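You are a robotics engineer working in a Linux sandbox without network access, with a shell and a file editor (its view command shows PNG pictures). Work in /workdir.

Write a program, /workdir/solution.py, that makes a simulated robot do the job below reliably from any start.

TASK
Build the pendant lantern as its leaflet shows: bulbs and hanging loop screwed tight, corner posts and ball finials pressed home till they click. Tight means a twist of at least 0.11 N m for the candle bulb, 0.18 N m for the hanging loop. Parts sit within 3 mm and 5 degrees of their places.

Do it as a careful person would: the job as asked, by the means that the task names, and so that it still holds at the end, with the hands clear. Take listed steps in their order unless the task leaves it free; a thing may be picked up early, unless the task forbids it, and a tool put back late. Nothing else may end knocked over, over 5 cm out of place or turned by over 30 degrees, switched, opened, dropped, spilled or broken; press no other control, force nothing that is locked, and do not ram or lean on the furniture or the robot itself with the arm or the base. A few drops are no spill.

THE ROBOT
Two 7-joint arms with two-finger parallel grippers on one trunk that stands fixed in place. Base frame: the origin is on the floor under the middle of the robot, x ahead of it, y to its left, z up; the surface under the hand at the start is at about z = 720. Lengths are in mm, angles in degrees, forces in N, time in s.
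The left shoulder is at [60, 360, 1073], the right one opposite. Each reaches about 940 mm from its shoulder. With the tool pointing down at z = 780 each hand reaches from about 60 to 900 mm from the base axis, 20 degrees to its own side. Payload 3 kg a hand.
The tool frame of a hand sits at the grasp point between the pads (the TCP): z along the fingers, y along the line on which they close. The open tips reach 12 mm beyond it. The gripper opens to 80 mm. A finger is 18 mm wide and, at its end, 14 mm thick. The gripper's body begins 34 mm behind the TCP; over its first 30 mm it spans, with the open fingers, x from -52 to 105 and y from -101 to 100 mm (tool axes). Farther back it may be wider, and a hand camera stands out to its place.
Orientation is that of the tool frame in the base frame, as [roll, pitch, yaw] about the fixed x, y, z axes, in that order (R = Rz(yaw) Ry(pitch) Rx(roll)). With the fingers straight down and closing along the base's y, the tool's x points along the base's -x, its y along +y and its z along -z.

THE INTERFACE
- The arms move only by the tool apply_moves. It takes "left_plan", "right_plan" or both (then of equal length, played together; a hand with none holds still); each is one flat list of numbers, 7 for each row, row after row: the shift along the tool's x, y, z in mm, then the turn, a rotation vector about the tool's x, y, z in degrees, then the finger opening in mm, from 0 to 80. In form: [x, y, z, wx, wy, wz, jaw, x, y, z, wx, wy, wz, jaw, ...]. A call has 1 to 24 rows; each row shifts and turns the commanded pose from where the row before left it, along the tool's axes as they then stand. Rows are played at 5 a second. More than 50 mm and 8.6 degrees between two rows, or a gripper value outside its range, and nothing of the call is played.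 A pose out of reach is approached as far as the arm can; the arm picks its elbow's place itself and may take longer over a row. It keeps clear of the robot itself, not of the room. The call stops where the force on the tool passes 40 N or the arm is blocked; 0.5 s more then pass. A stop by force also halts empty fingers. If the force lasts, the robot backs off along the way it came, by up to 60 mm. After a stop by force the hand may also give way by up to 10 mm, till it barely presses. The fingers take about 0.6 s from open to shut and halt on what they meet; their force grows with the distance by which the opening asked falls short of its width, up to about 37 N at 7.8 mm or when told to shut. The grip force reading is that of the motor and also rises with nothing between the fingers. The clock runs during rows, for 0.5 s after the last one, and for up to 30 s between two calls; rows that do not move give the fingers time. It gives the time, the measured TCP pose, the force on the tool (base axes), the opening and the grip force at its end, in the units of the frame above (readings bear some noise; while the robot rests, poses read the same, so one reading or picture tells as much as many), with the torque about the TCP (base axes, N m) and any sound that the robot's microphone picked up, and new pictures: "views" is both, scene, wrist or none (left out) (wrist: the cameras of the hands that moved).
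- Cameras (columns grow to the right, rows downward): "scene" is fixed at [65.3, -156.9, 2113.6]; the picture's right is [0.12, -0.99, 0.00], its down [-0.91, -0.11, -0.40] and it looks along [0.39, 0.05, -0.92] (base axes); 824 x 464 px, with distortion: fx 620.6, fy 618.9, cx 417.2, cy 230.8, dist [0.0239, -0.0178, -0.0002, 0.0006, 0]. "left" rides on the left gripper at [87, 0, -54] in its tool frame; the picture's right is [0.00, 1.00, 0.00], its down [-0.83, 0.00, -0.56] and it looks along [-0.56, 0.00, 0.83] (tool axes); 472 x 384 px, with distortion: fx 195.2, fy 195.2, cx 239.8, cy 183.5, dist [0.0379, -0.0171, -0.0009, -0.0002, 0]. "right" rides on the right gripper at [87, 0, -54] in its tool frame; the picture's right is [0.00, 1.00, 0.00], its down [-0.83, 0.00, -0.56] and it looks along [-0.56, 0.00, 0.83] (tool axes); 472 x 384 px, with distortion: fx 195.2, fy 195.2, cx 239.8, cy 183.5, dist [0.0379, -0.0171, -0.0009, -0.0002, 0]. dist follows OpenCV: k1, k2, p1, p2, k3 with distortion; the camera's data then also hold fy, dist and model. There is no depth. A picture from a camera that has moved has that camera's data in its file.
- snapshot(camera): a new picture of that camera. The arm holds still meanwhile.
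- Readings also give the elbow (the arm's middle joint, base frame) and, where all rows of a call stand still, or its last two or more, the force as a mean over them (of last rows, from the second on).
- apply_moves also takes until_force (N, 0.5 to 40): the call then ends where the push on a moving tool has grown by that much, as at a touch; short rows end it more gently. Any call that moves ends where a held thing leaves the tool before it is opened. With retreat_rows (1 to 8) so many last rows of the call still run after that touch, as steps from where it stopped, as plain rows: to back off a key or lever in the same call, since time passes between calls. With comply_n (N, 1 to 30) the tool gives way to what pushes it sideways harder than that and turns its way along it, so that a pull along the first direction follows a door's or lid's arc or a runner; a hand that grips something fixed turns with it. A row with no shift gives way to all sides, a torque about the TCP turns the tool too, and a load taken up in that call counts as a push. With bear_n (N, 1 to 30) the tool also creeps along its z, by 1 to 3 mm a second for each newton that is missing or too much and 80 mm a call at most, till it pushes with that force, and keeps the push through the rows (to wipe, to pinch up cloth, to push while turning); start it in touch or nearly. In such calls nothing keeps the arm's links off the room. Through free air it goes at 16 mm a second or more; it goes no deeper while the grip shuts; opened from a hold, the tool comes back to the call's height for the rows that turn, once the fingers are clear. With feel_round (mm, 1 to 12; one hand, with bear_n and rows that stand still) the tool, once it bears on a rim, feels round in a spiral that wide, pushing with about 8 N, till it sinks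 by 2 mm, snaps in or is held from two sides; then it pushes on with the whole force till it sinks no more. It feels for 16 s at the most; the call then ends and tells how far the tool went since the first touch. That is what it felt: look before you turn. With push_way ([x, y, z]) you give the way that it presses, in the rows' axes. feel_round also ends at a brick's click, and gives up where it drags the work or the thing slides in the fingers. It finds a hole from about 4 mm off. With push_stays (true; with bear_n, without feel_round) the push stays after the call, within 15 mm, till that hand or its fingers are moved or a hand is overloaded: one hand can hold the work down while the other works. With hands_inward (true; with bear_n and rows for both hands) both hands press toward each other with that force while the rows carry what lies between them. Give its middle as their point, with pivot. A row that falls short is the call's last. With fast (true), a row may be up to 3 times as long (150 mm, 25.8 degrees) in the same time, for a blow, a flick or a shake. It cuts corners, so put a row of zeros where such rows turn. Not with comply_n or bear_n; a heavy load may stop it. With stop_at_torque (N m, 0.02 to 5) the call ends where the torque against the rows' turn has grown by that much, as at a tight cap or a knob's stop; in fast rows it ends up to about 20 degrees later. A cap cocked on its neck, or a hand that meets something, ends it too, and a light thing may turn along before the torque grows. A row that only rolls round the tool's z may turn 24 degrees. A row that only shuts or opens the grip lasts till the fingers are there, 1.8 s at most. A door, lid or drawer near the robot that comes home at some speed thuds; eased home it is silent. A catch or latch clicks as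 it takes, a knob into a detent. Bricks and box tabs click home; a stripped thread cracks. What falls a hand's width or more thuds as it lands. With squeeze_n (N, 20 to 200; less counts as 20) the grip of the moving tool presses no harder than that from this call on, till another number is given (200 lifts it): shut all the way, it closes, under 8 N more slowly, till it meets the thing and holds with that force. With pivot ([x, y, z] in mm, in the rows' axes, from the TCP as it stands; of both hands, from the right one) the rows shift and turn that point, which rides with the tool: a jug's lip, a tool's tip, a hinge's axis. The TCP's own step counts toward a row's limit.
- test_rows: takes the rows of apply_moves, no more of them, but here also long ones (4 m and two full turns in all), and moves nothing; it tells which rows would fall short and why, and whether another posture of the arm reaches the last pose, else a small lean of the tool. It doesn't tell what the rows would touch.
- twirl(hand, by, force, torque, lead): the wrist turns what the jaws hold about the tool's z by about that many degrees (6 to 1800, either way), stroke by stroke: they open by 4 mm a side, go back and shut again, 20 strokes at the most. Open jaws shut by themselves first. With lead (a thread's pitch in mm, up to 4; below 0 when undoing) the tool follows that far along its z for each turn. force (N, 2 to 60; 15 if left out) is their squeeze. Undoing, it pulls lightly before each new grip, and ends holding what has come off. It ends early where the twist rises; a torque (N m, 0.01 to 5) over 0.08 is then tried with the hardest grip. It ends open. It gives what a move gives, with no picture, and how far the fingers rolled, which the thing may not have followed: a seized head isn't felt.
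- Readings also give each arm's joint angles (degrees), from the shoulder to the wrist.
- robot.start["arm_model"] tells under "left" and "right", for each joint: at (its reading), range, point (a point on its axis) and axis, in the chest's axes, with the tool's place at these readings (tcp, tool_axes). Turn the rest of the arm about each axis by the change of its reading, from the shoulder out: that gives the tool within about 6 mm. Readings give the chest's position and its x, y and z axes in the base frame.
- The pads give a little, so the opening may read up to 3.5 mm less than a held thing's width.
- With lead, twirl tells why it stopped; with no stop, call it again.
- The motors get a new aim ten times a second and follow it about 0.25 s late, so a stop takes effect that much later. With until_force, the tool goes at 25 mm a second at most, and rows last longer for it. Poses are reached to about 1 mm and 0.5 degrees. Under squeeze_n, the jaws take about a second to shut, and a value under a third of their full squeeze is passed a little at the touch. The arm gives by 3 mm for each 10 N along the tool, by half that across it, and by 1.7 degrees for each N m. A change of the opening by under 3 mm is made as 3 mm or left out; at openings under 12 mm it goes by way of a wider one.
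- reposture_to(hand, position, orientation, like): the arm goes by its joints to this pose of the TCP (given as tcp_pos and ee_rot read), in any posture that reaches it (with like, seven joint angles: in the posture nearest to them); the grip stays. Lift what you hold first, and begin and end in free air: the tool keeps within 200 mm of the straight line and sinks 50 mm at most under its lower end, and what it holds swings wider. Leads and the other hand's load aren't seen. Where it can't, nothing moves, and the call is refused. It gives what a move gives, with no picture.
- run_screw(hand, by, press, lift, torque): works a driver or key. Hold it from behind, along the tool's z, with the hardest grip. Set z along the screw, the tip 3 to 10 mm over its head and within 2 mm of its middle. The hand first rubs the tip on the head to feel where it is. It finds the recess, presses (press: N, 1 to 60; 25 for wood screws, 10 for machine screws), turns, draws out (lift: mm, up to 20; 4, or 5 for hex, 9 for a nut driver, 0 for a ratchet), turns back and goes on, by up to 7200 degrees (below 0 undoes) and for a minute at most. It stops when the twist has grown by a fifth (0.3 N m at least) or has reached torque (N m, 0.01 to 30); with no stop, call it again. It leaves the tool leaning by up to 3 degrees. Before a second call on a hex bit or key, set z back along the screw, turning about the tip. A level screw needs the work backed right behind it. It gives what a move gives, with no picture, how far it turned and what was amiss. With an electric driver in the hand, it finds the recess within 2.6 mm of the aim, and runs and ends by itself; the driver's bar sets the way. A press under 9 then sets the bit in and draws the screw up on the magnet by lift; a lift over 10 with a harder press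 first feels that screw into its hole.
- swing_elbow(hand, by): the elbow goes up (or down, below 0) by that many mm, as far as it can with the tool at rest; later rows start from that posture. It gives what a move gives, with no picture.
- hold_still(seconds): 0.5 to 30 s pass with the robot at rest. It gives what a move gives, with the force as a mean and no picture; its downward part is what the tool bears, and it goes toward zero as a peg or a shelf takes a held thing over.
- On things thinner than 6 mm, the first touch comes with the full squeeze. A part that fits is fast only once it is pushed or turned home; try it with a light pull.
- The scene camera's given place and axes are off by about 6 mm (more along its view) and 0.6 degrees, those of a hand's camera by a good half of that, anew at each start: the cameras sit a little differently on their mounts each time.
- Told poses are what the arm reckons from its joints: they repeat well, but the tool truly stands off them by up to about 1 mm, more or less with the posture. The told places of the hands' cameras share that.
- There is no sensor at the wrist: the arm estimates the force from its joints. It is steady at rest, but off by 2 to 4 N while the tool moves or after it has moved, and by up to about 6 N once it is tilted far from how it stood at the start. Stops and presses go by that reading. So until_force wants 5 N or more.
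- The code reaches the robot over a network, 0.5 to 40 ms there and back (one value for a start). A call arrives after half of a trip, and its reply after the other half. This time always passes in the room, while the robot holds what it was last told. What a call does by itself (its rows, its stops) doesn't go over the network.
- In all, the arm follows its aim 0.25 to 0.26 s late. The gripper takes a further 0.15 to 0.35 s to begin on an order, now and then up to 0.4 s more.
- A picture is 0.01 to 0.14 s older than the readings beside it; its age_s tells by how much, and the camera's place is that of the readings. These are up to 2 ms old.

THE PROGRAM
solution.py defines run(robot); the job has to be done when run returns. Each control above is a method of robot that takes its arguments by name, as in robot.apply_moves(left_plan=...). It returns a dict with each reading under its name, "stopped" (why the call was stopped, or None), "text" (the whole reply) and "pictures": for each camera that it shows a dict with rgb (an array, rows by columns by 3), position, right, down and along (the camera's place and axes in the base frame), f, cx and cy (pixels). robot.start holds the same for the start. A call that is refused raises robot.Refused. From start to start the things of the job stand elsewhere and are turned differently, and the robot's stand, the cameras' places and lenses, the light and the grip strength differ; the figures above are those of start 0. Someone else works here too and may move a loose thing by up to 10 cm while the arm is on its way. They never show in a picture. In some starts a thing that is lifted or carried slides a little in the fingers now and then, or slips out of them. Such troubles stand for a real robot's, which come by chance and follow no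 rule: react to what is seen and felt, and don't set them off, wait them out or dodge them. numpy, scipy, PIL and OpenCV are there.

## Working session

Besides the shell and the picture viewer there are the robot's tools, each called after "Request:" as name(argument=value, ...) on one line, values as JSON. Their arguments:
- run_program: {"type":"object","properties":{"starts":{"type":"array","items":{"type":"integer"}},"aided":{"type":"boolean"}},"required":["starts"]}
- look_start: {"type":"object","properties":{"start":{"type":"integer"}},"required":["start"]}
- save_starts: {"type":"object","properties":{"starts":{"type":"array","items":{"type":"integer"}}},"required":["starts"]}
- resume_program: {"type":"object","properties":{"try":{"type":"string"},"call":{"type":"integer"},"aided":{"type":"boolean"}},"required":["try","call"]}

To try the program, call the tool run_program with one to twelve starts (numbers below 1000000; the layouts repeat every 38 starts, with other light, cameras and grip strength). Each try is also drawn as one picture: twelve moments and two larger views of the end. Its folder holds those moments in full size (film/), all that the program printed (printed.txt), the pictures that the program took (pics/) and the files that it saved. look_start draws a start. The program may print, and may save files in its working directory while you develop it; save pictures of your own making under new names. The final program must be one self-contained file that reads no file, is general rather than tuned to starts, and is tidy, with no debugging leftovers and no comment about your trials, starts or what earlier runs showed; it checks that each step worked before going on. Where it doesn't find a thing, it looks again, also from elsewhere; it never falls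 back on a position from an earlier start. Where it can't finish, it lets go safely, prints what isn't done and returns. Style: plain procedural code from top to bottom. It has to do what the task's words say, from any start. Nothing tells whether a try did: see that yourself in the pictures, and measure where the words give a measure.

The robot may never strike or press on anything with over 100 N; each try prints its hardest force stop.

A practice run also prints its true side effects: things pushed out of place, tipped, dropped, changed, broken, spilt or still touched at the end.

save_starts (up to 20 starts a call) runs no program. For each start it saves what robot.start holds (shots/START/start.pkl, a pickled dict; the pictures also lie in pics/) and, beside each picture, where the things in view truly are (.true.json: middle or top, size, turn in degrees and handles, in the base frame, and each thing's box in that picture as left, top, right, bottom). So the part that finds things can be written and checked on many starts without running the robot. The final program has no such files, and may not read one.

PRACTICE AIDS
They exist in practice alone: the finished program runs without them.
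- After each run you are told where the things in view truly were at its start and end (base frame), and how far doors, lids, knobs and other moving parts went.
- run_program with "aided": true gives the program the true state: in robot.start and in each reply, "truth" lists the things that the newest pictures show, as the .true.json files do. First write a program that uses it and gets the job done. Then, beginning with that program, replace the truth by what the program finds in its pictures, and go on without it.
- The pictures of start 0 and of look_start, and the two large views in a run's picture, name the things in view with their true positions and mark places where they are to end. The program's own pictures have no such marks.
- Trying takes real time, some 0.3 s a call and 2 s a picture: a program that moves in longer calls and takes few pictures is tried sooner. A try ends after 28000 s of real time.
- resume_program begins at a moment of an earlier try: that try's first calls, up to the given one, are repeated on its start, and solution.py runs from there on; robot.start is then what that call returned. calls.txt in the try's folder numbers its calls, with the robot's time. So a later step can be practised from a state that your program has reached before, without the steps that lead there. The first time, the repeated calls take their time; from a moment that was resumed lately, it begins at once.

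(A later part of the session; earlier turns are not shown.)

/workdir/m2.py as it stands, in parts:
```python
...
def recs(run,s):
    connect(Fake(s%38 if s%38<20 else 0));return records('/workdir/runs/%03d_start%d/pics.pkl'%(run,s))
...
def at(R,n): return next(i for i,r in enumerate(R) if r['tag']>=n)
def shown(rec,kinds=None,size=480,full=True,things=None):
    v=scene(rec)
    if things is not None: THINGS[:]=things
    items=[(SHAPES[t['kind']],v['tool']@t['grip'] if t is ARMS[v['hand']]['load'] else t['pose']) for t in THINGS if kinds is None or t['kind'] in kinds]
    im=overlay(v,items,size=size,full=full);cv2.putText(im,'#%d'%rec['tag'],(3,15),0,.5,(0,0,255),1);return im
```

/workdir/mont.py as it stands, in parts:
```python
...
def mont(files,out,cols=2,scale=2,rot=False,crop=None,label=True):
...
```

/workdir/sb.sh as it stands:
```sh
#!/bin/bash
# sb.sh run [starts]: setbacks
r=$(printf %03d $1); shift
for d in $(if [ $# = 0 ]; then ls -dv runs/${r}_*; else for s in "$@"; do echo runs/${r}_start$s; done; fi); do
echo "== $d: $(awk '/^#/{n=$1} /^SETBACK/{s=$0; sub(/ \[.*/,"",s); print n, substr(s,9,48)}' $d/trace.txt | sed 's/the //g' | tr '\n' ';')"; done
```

```bash
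cd /workdir && cat > carries.py <<'E'
import re,glob,sys
for d in sorted(glob.glob('/workdir/runs/%03d_*'%int(sys.argv[1])),key=lambda d:int(d.split('start')[-1])):
    s=d.split('start')[-1]
    if sys.argv[2:] and s not in sys.argv[2:]: continue
    out=[];cur=None
    for l in open(d+'/trace.txt'):
        if l.startswith('PLAN'): cur=dict(k=l.split()[1],w=None,ev=[]);out.append(cur)
        m=re.match(r'#(\d+) t(\d+) .* w ([\d.]+) ([\d.]+) q',l)
        if m and cur and not cur.get('end'):
            n,t,w,f=int(m[1]),int(m[2]),float(m[3]),float(m[4])
            if cur['w'] is None:
                if 'squeeze' in l and f>10: cur.update(w=w,t=t,f=f)
            elif 'squeeze' in l: cur['end']=1
            elif abs(w-cur['w'])>.6:
                cur['ev'].append('#%d +%ds %.1f>%.1f'%(n,t-cur['t'],cur['w'],w));cur['w']=w
                if w<1: cur['end']=1
    print(s,'F%.0f'%max(c.get('f',0) for c in out),' '.join(c['k'][:2]+(str(c['ev'][:3]).replace("'",'') if c['ev'] else '') for c in out if c['w'] is not None))
E
python3 carries.py 30; python3 carries.py 29
```

```text
3 F0 
5 F45 cu cu cu sl sl sl bu bu bu bu po po po po ro fi fi fi fi co lo
7 F31 co cu cu cu sl sl sl bu bu bu bu po po po[#499 +2s 12.0>4.8]
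8 F33 cu cu cu sl sl sl bu bu bu po[#428 +2s 12.0>11.1, #474 +61s 11.1>12.0]
9 F42 lo cu cu cu sl sl sl bu bu bu po po[#534 +2s 12.0>5.0, #537 +5s 5.0>0.0] po po po po ro fi
10 F31 fi cu cu cu sl sl sl bu bu bu bu po po[#592 +6s 11.9>0.0] po po po po po po po po ro fi fi fi fi co lo
11 F28 lo cu cu[#117 +2s 38.5>28.6, #118 +3s 28.6>0.0] cu cu sl sl sl bu bu bu bu bu po po[#702 +1s 12.1>5.1, #751 +51s 5.1>5.7, #769 +72s 5.7>4.8]
15 F30 cu cu cu sl sl sl bu bu bu po po po po ro fi[#576 +1s 17.2>0.0] fi fi fi fi[#754 +7s 16.8>0.0] fi fi co lo lo
16 F29 cu cu
17 F42 cu cu cu sl sl sl bu
18 F39 co cu cu cu sl sl sl bu bu bu po po[#460 +7s 12.0>0.0] po[#511 +2s 12.0>5.0, #514 +9s 5.0>6.1, #518 +13s 6.1>5.1] po[#779 +1s 12.0>11.2]
19 F30 cu cu cu sl sl sl bu bu bu bu po po po po[#637 +1s 11.9>11.2, #640 +10s 11.2>5.4, #644 +13s 5.4>6.1]
3 F26 po po po po ro
4 F30 po po po po ro fi[#237 +27s 16.8>15.7] fi[#271 +25s 16.8>16.1] fi fi fi fi[#380 +43s 16.8>15.7] co lo
5 F44 po po po po[#167 +6s 11.9>0.0]
6 F28 po po po po ro fi[#244 +29s 16.8>15.8] fi[#350 +32s 16.8>15.3] fi[#452 +28s 16.8>15.3] fi[#554 +28s 16.8>16.2] fi[#587 +23s 16.8>15.5] fi[#697 +22s 16.8>15.5] fi[#802 +23s 16.8>15.5] fi[#921 +22s 16.8>15.5] fi[#951 +25s 16.8>15.8] fi[#1056 +25s 16.8>15.5] fi[#1162 +25s 16.8>15.5] fi[#1198 +33s 16.8>16.0] co lo lo
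11 F27 co lo[#99 +4s 34.1>0.0] po po po po ro fi fi fi[#433 +2s 16.7>0.0] fi[#500 +24s 16.9>15.6] fi fi[#533 +7s 16.9>0.0] fi fi[#619 +53s 16.5>15.6] fi[#720 +51s 16.5>15.6] co
12 F41 po po po po ro fi[#253 +28s 16.7>15.9] fi[#283 +24s 16.7>15.9] fi[#386 +24s 16.5>15.4] fi fi[#531 +45s 16.7>15.9] fi fi co lo[#742 +2s 33.2>7.0]
13 F26 co po po po po ro fi[#255 +32s 16.9>16.2] fi[#287 +22s 16.9>16.2] fi[#318 +33s 16.9>16.2] fi co lo
14 F39 fi co po po po po ro fi fi[#301 +26s 16.8>15.9] fi[#402 +47s 16.8>15.9] fi fi[#545 +46s 16.5>15.4] fi[#669 +35s 16.5>15.4] fi[#792 +46s 16.8>15.7] fi[#912 +35s 16.5>15.4]
```

```bash
cd /workdir && cat > f35.py <<'E'
exec(open('m2.py').read())
ims=[]
for s,n in ((8,430),(7,501),(19,640),(10,372),(11,381),(10,761)):
    R=recs(30,s);r=R[at(R,n)];ims.append(shown(r,['post'] if s in (8,7,19) else ['base'],size=440))
mont(ims,'v/a.png',cols=3,scale=1)
E
python3 f35.py
```

```text
(no output)
```

View /workdir/v/a.png

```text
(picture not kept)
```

```bash
cd /workdir && ./sb.sh 30 3 15 17; for a in "3 58 60" "17 352 354" "11 432 434"; do set -- $a; n=$(awk '/^#/{n=substr($1,2)} /^SETBACK the hand met/{print n; exit}' runs/030_start$1/trace.txt); grep -B12 -m1 "^SETBACK the hand met" runs/030_start$1/trace.txt | grep "PLAN\|^#$n \|^#$((n-1)) \|fit" | sed 's/  */ /g' | cut -c1-230; done; grep -B1 "^SETBACK the hand met" runs/030_start{3,15,17}/trace.txt | grep "#" | sed 's/  */ /g; s/.*trace.txt-//' | cut -c1-150; grep -B3 "passed its limit" runs/030_start5/trace.txt | sed 's/  */ /g' | cut -c1-200
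```

```text
== runs/030_start3: #74 hand met something on its way to loop;#125 hand met something on its way to loop;#176 hand met something on its way to loop;#226 hand met something on its way to loop;#277 hand met something on its way to loop;#327 hand met something on its way to loop;
== runs/030_start15: #576 finial slipped out of fingers;#754 finial slipped out of fingers;#898 hand met something on its way to loop;#948 hand met something on its way to loop;#998 hand met something on its way to loop;
== runs/030_start17: #351 hand met something on its way to bulb;#400 hand met something on its way to bulb;#449 hand met something on its way to bulb;#497 hand met something on its way to bulb;#545 hand met something on its way to bulb;#594 hand met something on its way to bulb;
 fit base take_stock moved [-0.3 -0.3 0. ] [-0. -0. -0.2] agree 0.77 ERR [ 0.6 -0.5 1. ] tilt 0.0/0.0
PLAN loop right [ 886.9 -126.4 735. ] tilt 103.6 dir -71 yaw 18.6 pick [178.6 25. -14. ] to [ 643.3 -510. 734.8] [ 70. 25. -14.]
 fit loop look_again moved [-0.7 1.7 0. ] [-0.1 -3.4 0.8] agree 0.65 
 fit loop look_again moved [-1.1 3.5 -0. ] [-0. 9.5 -2.3] agree 0.17 
#73 t140 r 1 [ 893.8 -146.2 773.4] [175. 25. -14.1] F [ 1.9 -0.4 1.2] w 55.9 0.0 q [ -2 80 32 48 -40 30 -145] 
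#74 t142 r 8 {'until_force': 10.0} [ 894.6 -146.6 760.6] [175. 24.8 -13.9] F [0.1 0.4 3.3] w 55.9 0.1 q [ -1 83 32 45 -39 31 -146] stopped in row 5 (right hand): the force on the tool changed by as much as was asked; the commanded
 fit bulb check_seat moved [-0.4 -0.4 1.1] [-0. 0.1 0. ] agree 0.95 ERR [-0.2 0.3 2.2] tilt 0.1/0.0
PLAN bulb right [832.1 -85. 740. ] tilt 96.1 dir -73 yaw 16.7 pick [106.7 -0. -14. ] to [ 610. -140. 740.6] [134.8 -0.9 -13.9]
 fit bulb look_again moved [-0.3 0.8 0. ] [ 2.2 0.2 -0. ] agree 0.96 ERR [ 1. -0.8 -0.5] tilt 98.3/97.0
 fit bulb look_again moved [-0.2 1.1 0. ] [-3.1 -0.9 0.2] agree 0.43 ERR [ 0.8 0.3 -0.5] tilt 95.3/97.0
#350 t670 r 1 [ 841.8 -116.2 774.2] [106.6 -2.4 -14.1] F [0.1 0.4 0.8] w 47.2 0.1 q [ 7 70 16 57 -18 41 -83] 
#351 t672 r 8 {'until_force': 10.0} [ 841.8 -116.7 741.7] [106.5 -2.3 -13.8] F [-3.8 -0.3 7.7] w 47.5 0.8 q [ 8 75 16 52 -18 41 -84] 
PLAN bulb right [ 895.5 -223.8 732. ] tilt 84.8 dir 143 yaw -127.1 pick [142.9 -0. -14. ] to [ 670. -220. 740.6] [-42. 12.6 -13.2]
 fit bulb look_again moved [-0. 0. 0.] [ 0.6 -0.2 -0. ] agree 0.77 ERR [-2.5 0.9 0.9] tilt 85.4/84.0
 fit bulb look_again moved [-1.7 1.3 0. ] [-2.7 -1.5 -0.1] agree 0.51 ERR [-4.2 2.2 0.9] tilt 82.7/84.0
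#433 t839 r 1 [ 855.2 -193.3 773.6] [143.2 0.4 -14.1] F [-0.8 0.3 -0.5] w 48.0 0.1 q [ 2 70 15 55 -6 45 -134] 
#434 t841 r 8 {'until_force': 10.0} [ 856.2 -193.9 740.6] [143.2 0.4 -14. ] F [-2.4 -0.2 1.5] w 48.0 0.3 q [ 2 76 15 50 -6 45 -134] stopped in row 8 (right hand): the force on the tool changed by as much as was asked; the commande
#74 t142 r 8 {'until_force': 10.0} [ 894.6 -146.6 760.6] [175. 24.8 -13.9] F [0.1 0.4 3.3] w 55.9 0.1 q [ -1 83 32 45 -39 31 -146] stopped in row 5 (r
#125 t230 r 8 {'until_force': 10.0} [ 894.7 -147. 759.8] [175.1 24.4 -13.9] F [ 0. -0.2 3.5] w 66.0 0.1 q [ 2 82 25 45 -29 30 -150] stopped in row 6 (
#176 t319 r 8 {'until_force': 10.0} [ 894.7 -146.7 760. ] [175.6 24.9 -13.8] F [0.1 1.2 4.2] w 66.0 0.0 q [ -2 84 34 44 -42 32 -146] stopped in row 6 
#226 t410 r 8 {'until_force': 10.0} [ 895.1 -148.2 759.9] [174.8 24.8 -13.9] F [ 1.7 -1. 2.8] w 66.0 0.0 q [ 1 82 26 46 -32 30 -149] stopped in row 6 
#277 t499 r 8 {'until_force': 10.0} [ 894.5 -146.7 759.4] [175.4 24.8 -14. ] F [-0.8 -1.2 2.7] w 66.0 0.1 q [ -2 84 34 45 -41 32 -146] stopped in row 
#327 t587 r 8 {'until_force': 10.0} [ 895.1 -147.8 759.3] [175.3 24.9 -13.8] F [1.9 1.8 2.9] w 67.1 0.1 q [ 1 82 26 46 -32 30 -149] stopped in row 6 (
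#898 t1796 l 8 {'until_force': 10.0} [469.3 -40.3 740.8] [-133.1 58.5 -0.2] F [-0.4 0.6 0.9] w 51.1 0.0 q [ 38 54 24 100 -76 83 -25] stopped in row 8 
#948 t1864 l 8 {'until_force': 10.0} [470. -39.2 739.8] [-132.2 57.8 0. ] F [-1. 1.4 1.2] w 51.1 0.1 q [ 39 53 23 100 -75 82 -25] stopped in row 8 (le
#998 t1932 l 8 {'until_force': 10.0} [469.4 -39.9 740.1] [-132.3 57.8 -0.3] F [-0.2 1.3 1. ] w 51.1 0.1 q [ 34 55 29 100 -79 86 -25] stopped in row 8 
#351 t672 r 8 {'until_force': 10.0} [ 841.8 -116.7 741.7] [106.5 -2.3 -13.8] F [-3.8 -0.3 7.7] w 47.5 0.8 q [ 8 75 16 52 -18 41 -84] 
#400 t762 r 8 {'until_force': 10.0} [ 841.4 -117.2 741.6] [107.2 1. -13.8] F [0.4 0.9 1.7] w 48.8 0.1 q [ 13 74 8 53 -12 40 -84] stopped in row 8 (rig
#449 t853 r 8 {'until_force': 10.0} [ 841.4 -118. 741.8] [106.6 -0.6 -14.3] F [1.2 0.7 0.2] w 47.9 0.0 q [ 5 76 22 53 -29 41 -78] stopped in row 8 (ri
#497 t943 r 8 {'until_force': 10.0} [ 847.4 -132.7 741.6] [-73.8 0.3 14.2] F [-1.9 1.9 1.9] w 47.9 0.1 q [18 74 -3 53 4 39 88] stopped in row 8 (right
#545 t1032 r 8 {'until_force': 10.0} [ 841.3 -116.5 741.5] [107.2 0.1 -13.8] F [-0.1 1.6 -1.2] w 47.9 0.0 q [ 6 76 21 52 -28 42 -79] stopped in row 8 
#594 t1123 r 8 {'until_force': 10.0} [ 841.7 -117.2 742.1] [107.5 1.2 -14.1] F [-1. 1.6 0.6] w 48.8 0.1 q [ 10 74 13 53 -20 40 -82] stopped in row 8 (
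#539 t1156 l 7 {'until_force': 7.0} [542. 51.3 910.3] [9.2 0.6 0.1] F [-1. -1.2 -0.8] w 11.9 44.1 q [ 20 17 13 122 -5 42 46] 
#540 t1157 l 4 {'until_force': 7.0} [542.2 51. 897.2] [9.2 0.6 0.2] F [-0.7 -2.4 -0.7] w 11.9 43.6 q [ 20 19 13 122 -6 41 46] 
 PECKS post 1 True
#541 t1160 l 23 {'until_force': 28.0} [541.9 50.9 895.4] [9.2 0.5 0.2] F [-5.4 2.2 0.2] w 11.9 43.8 q [ 20 19 13 122 -6 40 46] stopped in row 10 (left hand): the force on the tool passed its limit at 
```

```bash
cd /workdir; wc -l src/*.py; cat src/s1_basics.py src/s2_build.py
```

```text
   69 src/s1_basics.py
  114 src/s2_build.py
   71 src/s3_parts.py
  230 src/s4_vision.py
  198 src/s5_arm.py
  222 src/s6_room.py
  343 src/s7_find.py
  175 src/s8_plan.py
  433 src/s9_job.py
 1855 total
"""Build the pendant lantern in the order of its leaflet.

Lengths are in mm, angles in degrees, forces in N. A pose is a 4 x 4 matrix. A part's own
frame has its origin in the middle of its foot and z up along its axis, as it sits when built.
"""
import itertools

import cv2
import numpy as np
from scipy import ndimage
from scipy.spatial import ConvexHull, cKDTree
from scipy.spatial.transform import Rotation

HANDS = ("right", "left")
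TABLE_Z = 720.0
UP = np.array([0.0, 0.0, 1.0])


# ---------------------------------------------------------------- poses

def unit(v):
    v = np.asarray(v, float)
    return v / np.maximum(np.linalg.norm(v, axis=-1, keepdims=True), 1e-9)


def shift(x=0.0, y=0.0, z=0.0):
    pose = np.eye(4)
    pose[:3, 3] = x, y, z
    return pose


def turn(x=0.0, y=0.0, z=0.0):
    """The pose that turns by this rotation vector."""
    pose = np.eye(4)
    pose[:3, :3] = cv2.Rodrigues(np.radians([x, y, z]))[0]
    return pose


def inverse(pose):
    back = np.eye(4)
    back[:3, :3] = pose[:3, :3].T
    back[:3, 3] = -pose[:3, :3].T @ pose[:3, 3]
    return back


def carry(pose, points):
    return np.asarray(points, float) @ pose[:3, :3].T + pose[:3, 3]


def turn_between(a, b):
    """The rotation vector from pose a to pose b, in the axes of a."""
    return Rotation.from_matrix(a[:3, :3].T @ b[:3, :3]).as_rotvec(degrees=True)


def angle(u, v):
    return float(np.degrees(np.arccos(np.clip(unit(u) @ unit(v), -1, 1))))


def heading(v):
    return float(np.degrees(np.arctan2(v[1], v[0])))


def wrap(degrees):
    return (degrees + 180.0) % 360.0 - 180.0


def apart(a, b):
    return float(np.linalg.norm(a[:3, 3] - b[:3, 3]))


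# ---------------------------------------------------------------- shapes

BRASS, BLACK, WHITE, WOOD, GREEN = range(5)
OUTLINE, HOLE = 0, 1


def piece(colour, corners=None, creases=(), limbs=()):
    """A convex solid, with the creases and round flanks that can show as edges in a picture.

    A crease is (point, tangent, the normals of its two faces, sort); a limb is (point on an
    axis, that axis, radius, slope of the radius).
    """
    solids = []
    if corners is not None:
        hull = ConvexHull(np.asarray(corners, float))
        planes = np.unique(np.round(hull.equations, 4), axis=0)
        solids.append({"corners": hull.points[hull.vertices], "planes": planes, "colour": colour})
    return {"solids": solids,
            "creases": [np.hstack([*crease, colour]) for crease in creases],
            "limbs": [np.hstack([*limb, colour]) for limb in limbs]}


def spread(a, b, gap=3.0):
    """Points about gap apart on the line from a to b, its ends left out."""
    a, b = np.asarray(a, float), np.asarray(b, float)
    count = max(1, round(float(np.linalg.norm(b - a)) / gap))
    return [a + (b - a) * (i + 0.5) / count for i in range(count)]


def compass(count):
    turns = np.arange(count) * 2 * np.pi / count
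    return np.column_stack([np.cos(turns), np.sin(turns), np.zeros(count)])


def box(colour, low, high, gap=4.0):
    ends, axes = np.array([low, high], float), np.eye(3)
    creases = []
    for k, i, j in itertools.product(range(3), (0, 1), (0, 1)):
        u, v = (k + 1) % 3, (k + 2) % 3
        line = ends.copy()
        line[:, u], line[:, v] = ends[i, u], ends[j, v]
        creases += [(point, axes[k], axes[u] * (2 * i - 1), axes[v] * (2 * j - 1), OUTLINE)
                    for point in spread(*line, gap)]
    return piece(colour, list(itertools.product(*ends.T)), creases)


def lathe(colour, profile, x=0.0, y=0.0):
    """A convex round solid from its (height, radius) pairs."""
    profile = np.array(profile, float)
    slopes = np.diff(profile[:, 1]) / np.diff(profile[:, 0])
    corners = [(x, y, z) + r * way for z, r in profile for way in compass(16)]
    limbs = [((x, y, z), UP, r, slope) for a, b, slope in zip(profile, profile[1:], slopes)
             for z, r in spread(a, b, 2.0)]
    creases = [((x, y, z) + r * way, np.cross(UP, way), face * UP, unit(way - slope * UP), OUTLINE)
               for (z, r), slope, face in ((profile[0], slopes[0], -1), (profile[-1], slopes[-1], 1))
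               if r > 2 for way in compass(int(12 + 2 * r))]
    return piece(colour, corners, creases, limbs)


def rod(colour, a, b, radius):
    way = unit(np.subtract(b, a))
    across = compass(8)[:, :2] @ np.linalg.svd(way[None])[2][1:]
    return piece(colour, [end + radius * side for end in (a, b) for side in across],
                 limbs=[(point, way, radius, 0.0) for point in spread(a, b)])


def round_hole(colour, x, y, z, radius, face=1):
    return piece(colour, creases=[((x, y, z) + radius * way, np.cross(UP, way), face * UP, -way, HOLE)
                                  for way in compass(int(10 + 2 * radius))])


def square_hole(colour, x, y, z, half):
    return piece(colour, creases=[
        ((x, y, z) + half * (way + along * np.cross(UP, way)), np.cross(UP, way), UP, -way, HOLE)
        for way in compass(4) for along in (-0.6, -0.2, 0.2, 0.6)])


def shape(*pieces):
    solids = [solid for one in pieces for solid in one["solids"]]
    corners = np.vstack([solid["corners"] for solid in solids])
    middle = (corners.min(0) + corners.max(0)) / 2
    return {"solids": solids, "corners": corners, "middle": middle,
            "radius": np.linalg.norm(corners - middle, axis=1).max(),
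            "planes": np.vstack([solid["planes"] for solid in solids]).astype(np.float32),
            "first_planes": np.cumsum([0] + [len(solid["planes"]) for solid in solids[:-1]]),
            "creases": np.array([c for one in pieces for c in one["creases"]]).reshape(-1, 14),
            "limbs": np.array([c for one in pieces for c in one["limbs"]]).reshape(-1, 9)}


def distance_to(form, pose, points):
    """A lower bound of each point's distance from a shape; below zero inside it."""
    local = carry(inverse(pose), points).astype(np.float32)
    heights = form["planes"][:, :3] @ local.T + form["planes"][:, 3:]
    return np.maximum.reduceat(heights, form["first_planes"], axis=0).min(0)


def hidden_by(form, pose, points, eye, grow):
    """Which points a shape, grown by so much, hides from the eye."""
    sight = points - eye
    to_middle = carry(pose, form["middle"]) - eye
    share = np.clip(sight @ to_middle / (sight * sight).sum(1), 0, 1)
    near = np.linalg.norm(to_middle - share[:, None] * sight, axis=1) < form["radius"] + abs(grow)
    hidden = np.zeros(len(points), bool)
    if near.any():
        back, planes = inverse(pose), form["planes"]
        start = planes[:, :3] @ carry(back, points[near]).T.astype(np.float32) + planes[:, 3:] - grow
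        end = (planes[:, :3] @ carry(back, eye) + planes[:, 3] - grow)[:, None].astype(np.float32)
        cross = start / np.where(start == end, 1e-6, start - end)
        enter = np.maximum.reduceat(np.where(start >= end, cross, 0), form["first_planes"], axis=0)
        leave = np.minimum.reduceat(np.where(start < end, cross, 1), form["first_planes"], axis=0)
        hidden[near] = (np.maximum(enter, 0) < np.minimum(leave, 1)).any(0)
    return hidden
```

```bash
cd /workdir; cat src/s9_job.py
```

```text
# ---------------------------------------------------------------- handling

THREADS = {"bulb": dict(lead=2.5, twist=0.22, sweep=180), "loop": dict(lead=1.5, twist=0.3, sweep=270)}
TWIRL_JAW = 48.0
CLICKING = ("post", "finial")
TOUCH, PRESS = 7.0, 28.0
PECKS = np.vstack([np.zeros((1, 3)), 1.4 * compass(6)[[0, 3, 1, 4, 2, 5]], 2.8 * compass(12)[[0, 6, 1, 7, 11, 5, 2, 8, 10, 4, 3, 9]]])


def lower(hand, tool, speed, force=TOUCH):
    """Go to a pose or till the hand meets something. Gives how far above the pose it ends."""
    play(hand, line(ARMS[hand]["aim"], tool, speed), until_force=force)
    return tool_pose(hand)[2, 3] - tool[2, 3]


def rise(hand, by):
    move(hand, shift(z=by) @ ARMS[hand]["aim"], 8.0)


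def opening(thing, tool):
    """An opening that passes the thing easily and still leaves room round the fingers."""
    least, points = span(thing["kind"], inverse(tool) @ thing["pose"]), obstacles(besides(thing))
    return least + next((more for more in (16, 11, 8) if hand_room(tool, least + more, points) > 3), 6)


def look_again(thing, view):
    """Bring a thing and its neighbours up to date from a close picture."""
    for other in [thing] + [one for one in besides(thing, the("base")) if one["seat"] is None]:
        kind, others, points = other["kind"], posed(besides(other)), carry(other["pose"], CORES[other["kind"]])
        seen = in_sight(view, points, others)
        if seen.mean() > 0.6 and sample(view["colours"], project(view, points[seen]))[:, GREEN].mean() > 0.6:
            raise Setback(f"a {kind} is no longer where it was")
        if other is thing:
            pose, agree = fit_either_way(kind, other["pose"], [view], others, 4)
            if agree < 0.45:
                raise Setback(f"the {kind} does not look as it did")
            other["pose"] = pose


def close_on(hand, thing, tool):
    """Come down over a thing and grip it."""
    if lower(hand, tool, 5.0, 10.0) > 4:
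        raise Setback(f"the hand met something on its way to the {thing['kind']}")
    wide = span(thing["kind"], inverse(tool) @ thing["pose"])
    if not 0.45 * wide < set_jaws(hand, 0) < wide + 4:
        raise Setback(f"the fingers did not close on the {thing['kind']}")


def seen_grip(hand, view, off):
    """How the held thing sits in the fingers, and whether it has slid by more than so many mm."""
    thing, tool = ARMS[hand]["load"], view["tool"]
    axes = turn(z=heading(tool[:3, 1]) - 90)[:3, :3]
    (near, near_agree), (far, far_agree) = [
        fit(SHAPES[thing["kind"]], tool @ thing["grip"], [view], [aside, 0.2, down, 0.3, 1.5 * down, 0.3 * down],
            posed(besides()), 2 + 2.5 * down, axes) for aside, down in ((off, off), (1.5, 4))]
    slid = far_agree > max(near_agree + 0.1, 0.5) and apart(near, far) > 2
    return inverse(tool) @ (far if slid else near) if slid or near_agree > 0.5 else thing["grip"], slid


def check_load(hand, hover, view):
    """Measure the grip near a pose, where the held thing stands out best from what is behind it."""
    load, others, points = ARMS[hand]["load"], posed(besides()), obstacles(besides())
    tools = [hover] + [shift(*out * (way + 0.25 * UP)) @ hover for out in (40, 80) for way in compass(8)]
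    costs = strain(hand, tools, [view["jaw"]] * len(tools), 0, points)
    tools = [hover] + [tool for tool, cost in zip(tools, costs) if cost < 8 and load_room(load, tool, points) > 10]

    def worth(tool):
        edges = edge_points({**view, "tool": tool}, SHAPES[load["kind"]], tool @ load["grip"], others)
        return len(edges) * (1 - apart(tool, hover) / 2000)

    travel(hand, max(tools, key=worth))
    load["grip"] = seen_grip(hand, look(hand), 0.8)[0]


def take(thing, hand, grip):
    """Pick a thing up. Gives False where a close look shows that it wants another plan."""
    planned = tool_for(thing["kind"], thing["pose"], grip)
    ARMS[hand]["jaw"] = opening(thing, planned)
    travel(hand, shift(z=LIFT) @ planned, planned)
    look_again(thing, look(hand))
    tool = tool_for(thing["kind"], thing["pose"], grip)
    if apart(tool, planned) > 8 or np.linalg.norm(turn_between(tool, planned)) > 12 or \
            hand_room(tool, opening(thing, tool), obstacles(besides(thing))) <= 0:
        return False
    set_jaws(hand, opening(thing, tool))
    move(hand, shift(z=LIFT - 8) @ tool)
    close_on(hand, thing, tool)
    thing["grip"] = shift(*carry(inverse(tool_pose(hand)), tool[:3, 3]) * (1, 0, 1)) @ inverse(tool) @ thing["pose"]
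    ARMS[hand]["load"] = thing
    return True


def let_go(hand, pose):
    """Open the fingers round the held thing, which stands at this pose, and rise clear of it."""
    thing, arm = ARMS[hand]["load"], ARMS[hand]
    thing["pose"] = pose
    set_jaws(hand, opening(thing, arm["aim"]))
    arm["load"] = None
    rise(hand, LIFT)


def peck_in(hand, tool, depth, pecks):
    """From just over a tool pose at a mouth, go so deep into it, trying these offsets. Tells whether it went."""
    for peck in pecks @ turn(z=heading(tool[:3, 1]) + 90)[:3, :3].T:
        move(hand, shift(*peck + 3 * UP) @ tool, 3.0)
        if lower(hand, shift(*peck - min(depth, 7) * UP) @ tool, 1.5) < 3.5:
            if depth < 8 or lower(hand, shift(*peck - depth * UP) @ tool, 4.0) < max(depth - 25, 4):
                return True
        rise(hand, tool[2, 3] + 5 - ARMS[hand]["aim"][2, 3])
    return False


def set_down(hand, end, leeway=15.0):
    """Put the held thing down at a resting pose, or where it touches no more than leeway above that."""
    thing = ARMS[hand]["load"]
    tool = end @ inverse(thing["grip"])
    travel(hand, shift(z=LIFT) @ tool, tool)
    if thing["kind"] == "post" and not lies(end):
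        down = peck_in(hand, shift(z=RACK_TOP - RACK_FLOOR) @ tool, RACK_TOP - RACK_FLOOR, PECKS)
    else:
        down = lower(hand, tool_for(thing["kind"], end, thing["grip"]), 4.0) < leeway
    if not down:
        raise Setback(f"something is in the way of setting the {thing['kind']} down")
    let_go(hand, end)


def sight_mouth(view, end, depth):
    """Where a part must be at the mouth of its place, as this picture shows it."""
    host = next((roof for roof in every("roof") if roof["seat"] is not None), the("base"))
    load = ARMS[view["hand"]]["load"]
    others = posed(besides(host)) + [(SHAPES[load["kind"]], view["tool"] @ load["grip"])]
    pose, agree = fit(SHAPES[host["kind"]], host["pose"], [view], [2, 2, 0.7, 0.2, 0.2, 1], others)
    if agree < 0.4:
        raise Setback("the lantern is no longer where it was")
    mouth = pose @ inverse(host["pose"]) @ shift(z=depth) @ end
    return shift(*mouth[:3, 3]) @ turn(z=heading(mouth[:3, 0]))


def insert(hand, end):
    """Bring the held part over its place and lower it there. Gives its pose."""
    thing, view = ARMS[hand]["load"], look(hand)
    kind, depth = thing["kind"], STEPS[thing["kind"]]["mouth"] - STEPS[thing["kind"]]["low"]
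    LINK["clicked"] = False
    for attempt, pecks in enumerate((PECKS[:7], PECKS[:7], PECKS)):
        check_load(hand, shift(z=depth + 15) @ end @ inverse(thing["grip"]), view)
        tool = end @ inverse(thing["grip"])
        travel(hand, shift(z=depth + 15) @ tool, tool)
        for gap in (7, 4):
            view = look(hand)
            mouth = sight_mouth(view, end, depth)
            tool = mouth @ inverse(thing["grip"])
            lower(hand, shift(z=gap) @ tool, 3.0)
        doubtful = seen_grip(hand, view, 0.3)[1] and attempt == 0
        if not doubtful and peck_in(hand, tool, depth, pecks):
            return shift(z=-depth) @ mouth
        rise(hand, tool[2, 3] + 15 - ARMS[hand]["aim"][2, 3])
    raise Setback(f"the {kind} does not go onto its place")


def widest_sweep(thing, spot, wanted):
    """The hand and the range of yaws that best give so long a free turn over an upright part."""
    points, found = obstacles(besides(thing)), []
    for hand in HANDS:
        yaws = easy_yaw(hand, spot) + np.arange(-150, 151, 10)
        costs = strain(hand, [hand_pose(spot - 7 * UP, yaw) for yaw in yaws], [TWIRL_JAW] * len(yaws), LIFT, points)
        detours = (apart(ARMS[hand]["aim"], thing["pose"]) + np.abs(yaws - hand_angles(hand, ARMS[hand]["aim"])[0])) / 200
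        found += [(min(yaws[j] - yaws[i], wanted) - 4 * costs[i:j + 1].max() - detours[j], hand, yaws[i], yaws[j])
                  for i, j in itertools.combinations(range(len(yaws)), 2)]
    if max(found)[0] == -np.inf:
        raise Setback(f"no hand has room over the {thing['kind']}")
    return max(found)[1:]


def press_home(hand):
    """Push straight down till the part has clicked."""
    for force in (PRESS, PRESS + 6):
        if not LINK["clicked"]:
            lower(hand, shift(z=-34) @ ARMS[hand]["aim"], 1.5, force)


def press_on_top(thing):
    """Press a part home with the tips of the shut fingers. Gives the hand that did it."""
    spot = carry(thing["pose"], (SHAPES[thing["kind"]]["corners"][:, 2].max() + 12) * UP)
    hand, _, yaw = widest_sweep(thing, spot, 0)
    travel(hand, hand_pose(spot + 14 * UP, yaw), hand_pose(spot, yaw))
    set_jaws(hand, 0)
    press_home(hand)
    rise(hand, LIFT)
    set_jaws(hand, TWIRL_JAW)
    if not LINK["clicked"]:
        raise Setback(f"the {thing['kind']} does not click")
    return hand


def screw_tight(thing):
    """Turn a part that stands on its thread till it has twice borne the full twist. Gives the hand that did it."""
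    kind, thread = thing["kind"], THREADS[thing["kind"]]
    spot = carry(thing["pose"], STEPS[kind]["standing"][0] * UP)
    hand, least, most = widest_sweep(thing, spot, thread["sweep"])
    arm = ARMS[hand]
    arm["jaw"] = TWIRL_JAW
    travel(hand, hand_pose(spot + LIFT * UP, most), hand_pose(spot, most))
    look_again(thing, look(hand))
    spot = carry(thing["pose"], STEPS[kind]["standing"][0] * UP)
    if lower(hand, hand_pose(spot, most), 5.0, 10.0) > 4:
        raise Setback(f"the hand met something on its way to the {kind}")
    held = 0
    for _ in range(int(16 / thread["lead"] * 360 / min(most - least, 120))):
        first = most if kind == "bulb" else most + 5 - (most + 5 - heading(thing["pose"][:3, 0])) % 180
        play(hand, sweep(hand, arm["aim"], hand_pose(spot, first), 25.0))
        reply = command("twirl", hand=hand, by=float(np.clip(first - least, 20, 178)), force=15, lead=thread["lead"],
                        torque=thread["twist"])
        arm.update(aim=tool_pose(hand), rests=0)
        set_jaws(hand, TWIRL_JAW)
        rolled = first - hand_angles(hand, tool_pose(hand))[0]
        sunk = min(rolled * thread["lead"] / 360, thing["pose"][2, 3] - TABLE_Z - STEPS[kind]["seat"])
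        spot, thing["pose"] = spot - sunk * UP, thing["pose"] @ shift(z=-sunk) @ turn(z=-rolled)
        held = held + 1 if "rose to the torque" in (reply["stopped"] or "") else 0
        if held == 2:
            rise(hand, LIFT)
            return hand
    raise Setback(f"the {kind} does not come tight")


def check_seat(hand, thing, place):
    """See that a part sits where it belongs, and count it as built in."""
    kind, base, views = thing["kind"], the("base")["pose"], [look(hand)]
    seat = shift(*place, STEPS[kind]["seat"]) @ turn(z=heading(thing["pose"][:3, 0]) - heading(base[:3, 0]))
    for yaws in ((), (-60, 60)):
        views += close_views(hand, middle_of(kind, base @ seat), yaws)
        pose, agree = fit(SHAPES[kind], base @ seat, views, [1, 1, 3, 0.3, 0.3, 2], posed(besides(thing)))
        note('   SEAT', kind, pose[:3, 3] - (base @ seat)[:3, 3], '%.2f' % agree)
        if agree > 0.45 and (np.abs(pose - base @ seat)[:3, 3] < (3, 3, 4)).all():
            thing.update(pose=base @ seat, seat=seat)
            return
    raise Setback(f"the {kind} does not sit right")


# ---------------------------------------------------------------- the job

FAILED = []  # the carries that ended in a setback: hand, and its poses at both ends


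def workable(thing, ways):
    """The easiest of these ways that has not failed before and that the arm can follow through."""
    tried = []
    for _, hand, grip, end in ways:
        pick, put = thing["pose"] @ inverse(grip), end @ inverse(grip)
        if any(hand == was and apart(pick, a) + apart(put, b) < 25
               and np.linalg.norm([turn_between(pick, a), turn_between(put, b)]) < 25 for was, a, b in FAILED + tried):
            continue
        tried.append((hand, pick, put))
        lifted, jaw, step = shift(z=LIFT) @ pick, span(thing["kind"], grip), STEPS[thing["kind"]]
        hover = shift(z=step["mouth"] - step["low"] + 15 if on_base(end) else LIFT) @ put
        ARMS[hand]["load"], thing["grip"] = thing, grip
        corners = find_way(hand, postures(hand, [lifted])[0], lifted, hover, put, jaw, thing)
        ARMS[hand]["load"] = None
        if corners:
            return thing, hand, grip, end
        if len(tried) == 8:
            break
    return None


def on_base(pose):
    return np.abs(carry(inverse(the("base")["pose"]), pose[:3, 3])[:2]).max() < 85


def transfer(thing, hand, grip, end):
    """Carry out a plan. Gives False where a close look shows that it wants another."""
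    note('PLAN', thing["kind"], hand, desc(thing["pose"]), 'pick', hand_angles(hand, thing["pose"] @ inverse(grip)), 'to', end[:3, 3], hand_angles(hand, end @ inverse(grip)))
    FAILED.append((hand, thing["pose"] @ inverse(grip), end @ inverse(grip)))
    taken = take(thing, hand, grip)
    if taken:
        rise(hand, LIFT)
        if on_base(end):
            thing["pose"] = insert(hand, end)
        else:
            set_down(hand, end)
    FAILED.pop()
    return taken


def loose(kind):
    return [thing for thing in every(kind) if thing["seat"] is None]


def askew(thing):
    """Whether a thing leans on something, so that a grip on it can't be trusted for building."""
    tilts = [0] + [angle(rest[:3, 2], UP) for rest in ways_to_rest(thing["kind"])]
    return all(abs(angle(thing["pose"][:3, 2], UP) - tilt) > 12 for tilt in tilts)


def bring(kind, place):
    """Get a part of this kind onto its place. Gives it and the hand that still holds it."""
    for _ in range(8):
        choices = [([] if askew(thing) else carries_to_seat(kind, thing["pose"], place, obstacles(besides(thing))), thing)
                   for thing in loose(kind)]
        choices.sort(key=lambda choice: (not on_base(choice[1]["pose"]), choice[0][0][0] if choice[0] else np.inf))
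        for ways, thing in choices:
            direct = workable(thing, ways)
            plan = direct or workable(thing, carries_aside(thing, place))
            if plan:
                break
        else:
            raise Setback(f"no {kind} is within reach" if choices else f"no {kind} is to be seen")
        hand = plan[1]
        if transfer(*plan) and direct:
            return thing, hand
        if ARMS[hand]["load"]:
            let_go(hand, thing["pose"])
    raise Setback(f"no {kind} could be brought to its place")


def occupant(kind, place):
    """The part of this kind that stands on a place, built in or not."""
    for thing in every(kind):
        at = inverse(the("base")["pose"]) @ thing["pose"]
        if at[2, 2] > 0.97 and np.allclose(at[:2, 3], place, atol=6) and STEPS[kind]["seat"] - 8 < at[2, 3] < STEPS[kind]["low"] + 5:
            return thing
    return None


def build_in(kind, place):
    """Do one step of the leaflet."""
    thing, hand = occupant(kind, place), nearest_hand(the("base")["pose"][:3, 3])
    if thing is None:
        thing, hand = bring(kind, place)
        if kind == "post" and ARMS[hand]["aim"][2, 2] < -0.6:
            press_home(hand)
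        let_go(hand, thing["pose"])
    if kind in CLICKING and not LINK["clicked"]:
        hand = press_on_top(thing)
    if kind in THREADS:
        checkpoint('screw')
        hand = screw_tight(thing)
    check_seat(hand, thing, place)
    LINK["clicked"] = False


def clear_ahead():
    """Move parts aside that no hand could get at once the lantern has grown."""
    for thing in [thing for kind in STEPS for thing in loose(kind) if not on_base(thing["pose"])]:
        kind = thing["kind"]
        for _ in range(3):
            if any(takes(kind, thing["pose"], ways(kind, thing["pose"]), outlook(thing)) for ways in (grips, rough_grips)):
                break
            plan = workable(thing, carries_aside(thing, seat_order(kind)[-1]))
            if plan is None or transfer(*plan):
                break


def to_do():
    """The kinds and places that are not built in yet, in the leaflet's order."""
    return [(kind, place) for kind in STEPS for place in seat_order(kind)
            if not any(thing["seat"] is not None and np.allclose(thing["seat"][:2, 3], place) for thing in every(kind))]


def free_hand(hand):
    """After a setback, put back what the hand still holds and lift it clear."""
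    arm, thing = ARMS[hand], ARMS[hand]["load"]
    if thing is None or not holds(hand):
        arm["load"] = None
        set_jaws(hand, arm["jaw"] or reading(hand, "grip_width") + 10)
        if arm["aim"][2, 3] < SURVEY_Z:
            rise(hand, 20)
    elif apart(tool_pose(hand) @ thing["grip"], thing["pose"]) < 8:
        let_go(hand, thing["pose"])
    else:
        rise(hand, 30)
        set_down(hand, thing["pose"], LIFT)


def look_over():
    """Free both hands and find out where everything is."""
    for hand in HANDS:
        free_hand(hand)
    views = scan()
    if "backdrops" in ROOM:
        take_stock(views)
    else:
        first_survey(views)
    checkpoint('scanned')
    for kind in filter(missing, STEPS):
        search(kind, views)


def build(unsure=True):
    """Work through the leaflet. After a setback, look the table over and try again."""
    setbacks = 0
    while setbacks < 6 and (unsure or to_do()):
        try:
            if unsure:
                look_over()
                checkpoint('surveyed')
                clear_ahead()
                unsure = False
            checkpoint(to_do()[0][0])
            build_in(*to_do()[0])
            setbacks = 0
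        except Setback as setback:
            print(f"Setback: {setback}.")
            note('SETBACK', setback, [f.name for f in traceback.extract_tb(setback.__traceback__)])
            setbacks, unsure = setbacks + 1, True


def put_down_here(hand):
    """Lower what the hand holds till it touches, and let go."""
    if ARMS[hand]["load"]:
        lower(hand, shift(z=TABLE_Z + 14 - ARMS[hand]["aim"][2, 3]) @ ARMS[hand]["aim"], 4.0)
        let_go(hand, tool_pose(hand) @ ARMS[hand]["load"]["grip"])


def withdraw():
    """End with both hands empty and clear of the work, and tell what is not done."""
    for hand, action in itertools.product(HANDS, (free_hand, put_down_here, park)):
        try:
            action(hand)
        except Setback as setback:
            print(f"Setback: {setback}.")
    short = {kind: KIT[kind] - len(every(kind)) + len(loose(kind)) for kind in STEPS}
    undone = ", ".join(f"{count} x {kind}" for kind, count in short.items() if count)
    print(f"Not built in: {undone}." if undone else "The lantern is built.")


def run(robot):
    connect(robot)
    for hand in HANDS:
        play(hand, line(ARMS[hand]["aim"], shift(z=max(SURVEY_Z - ARMS[hand]["aim"][2, 3], 0) + 2) @ ARMS[hand]["aim"], 30.0))
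    build()
    withdraw()
```

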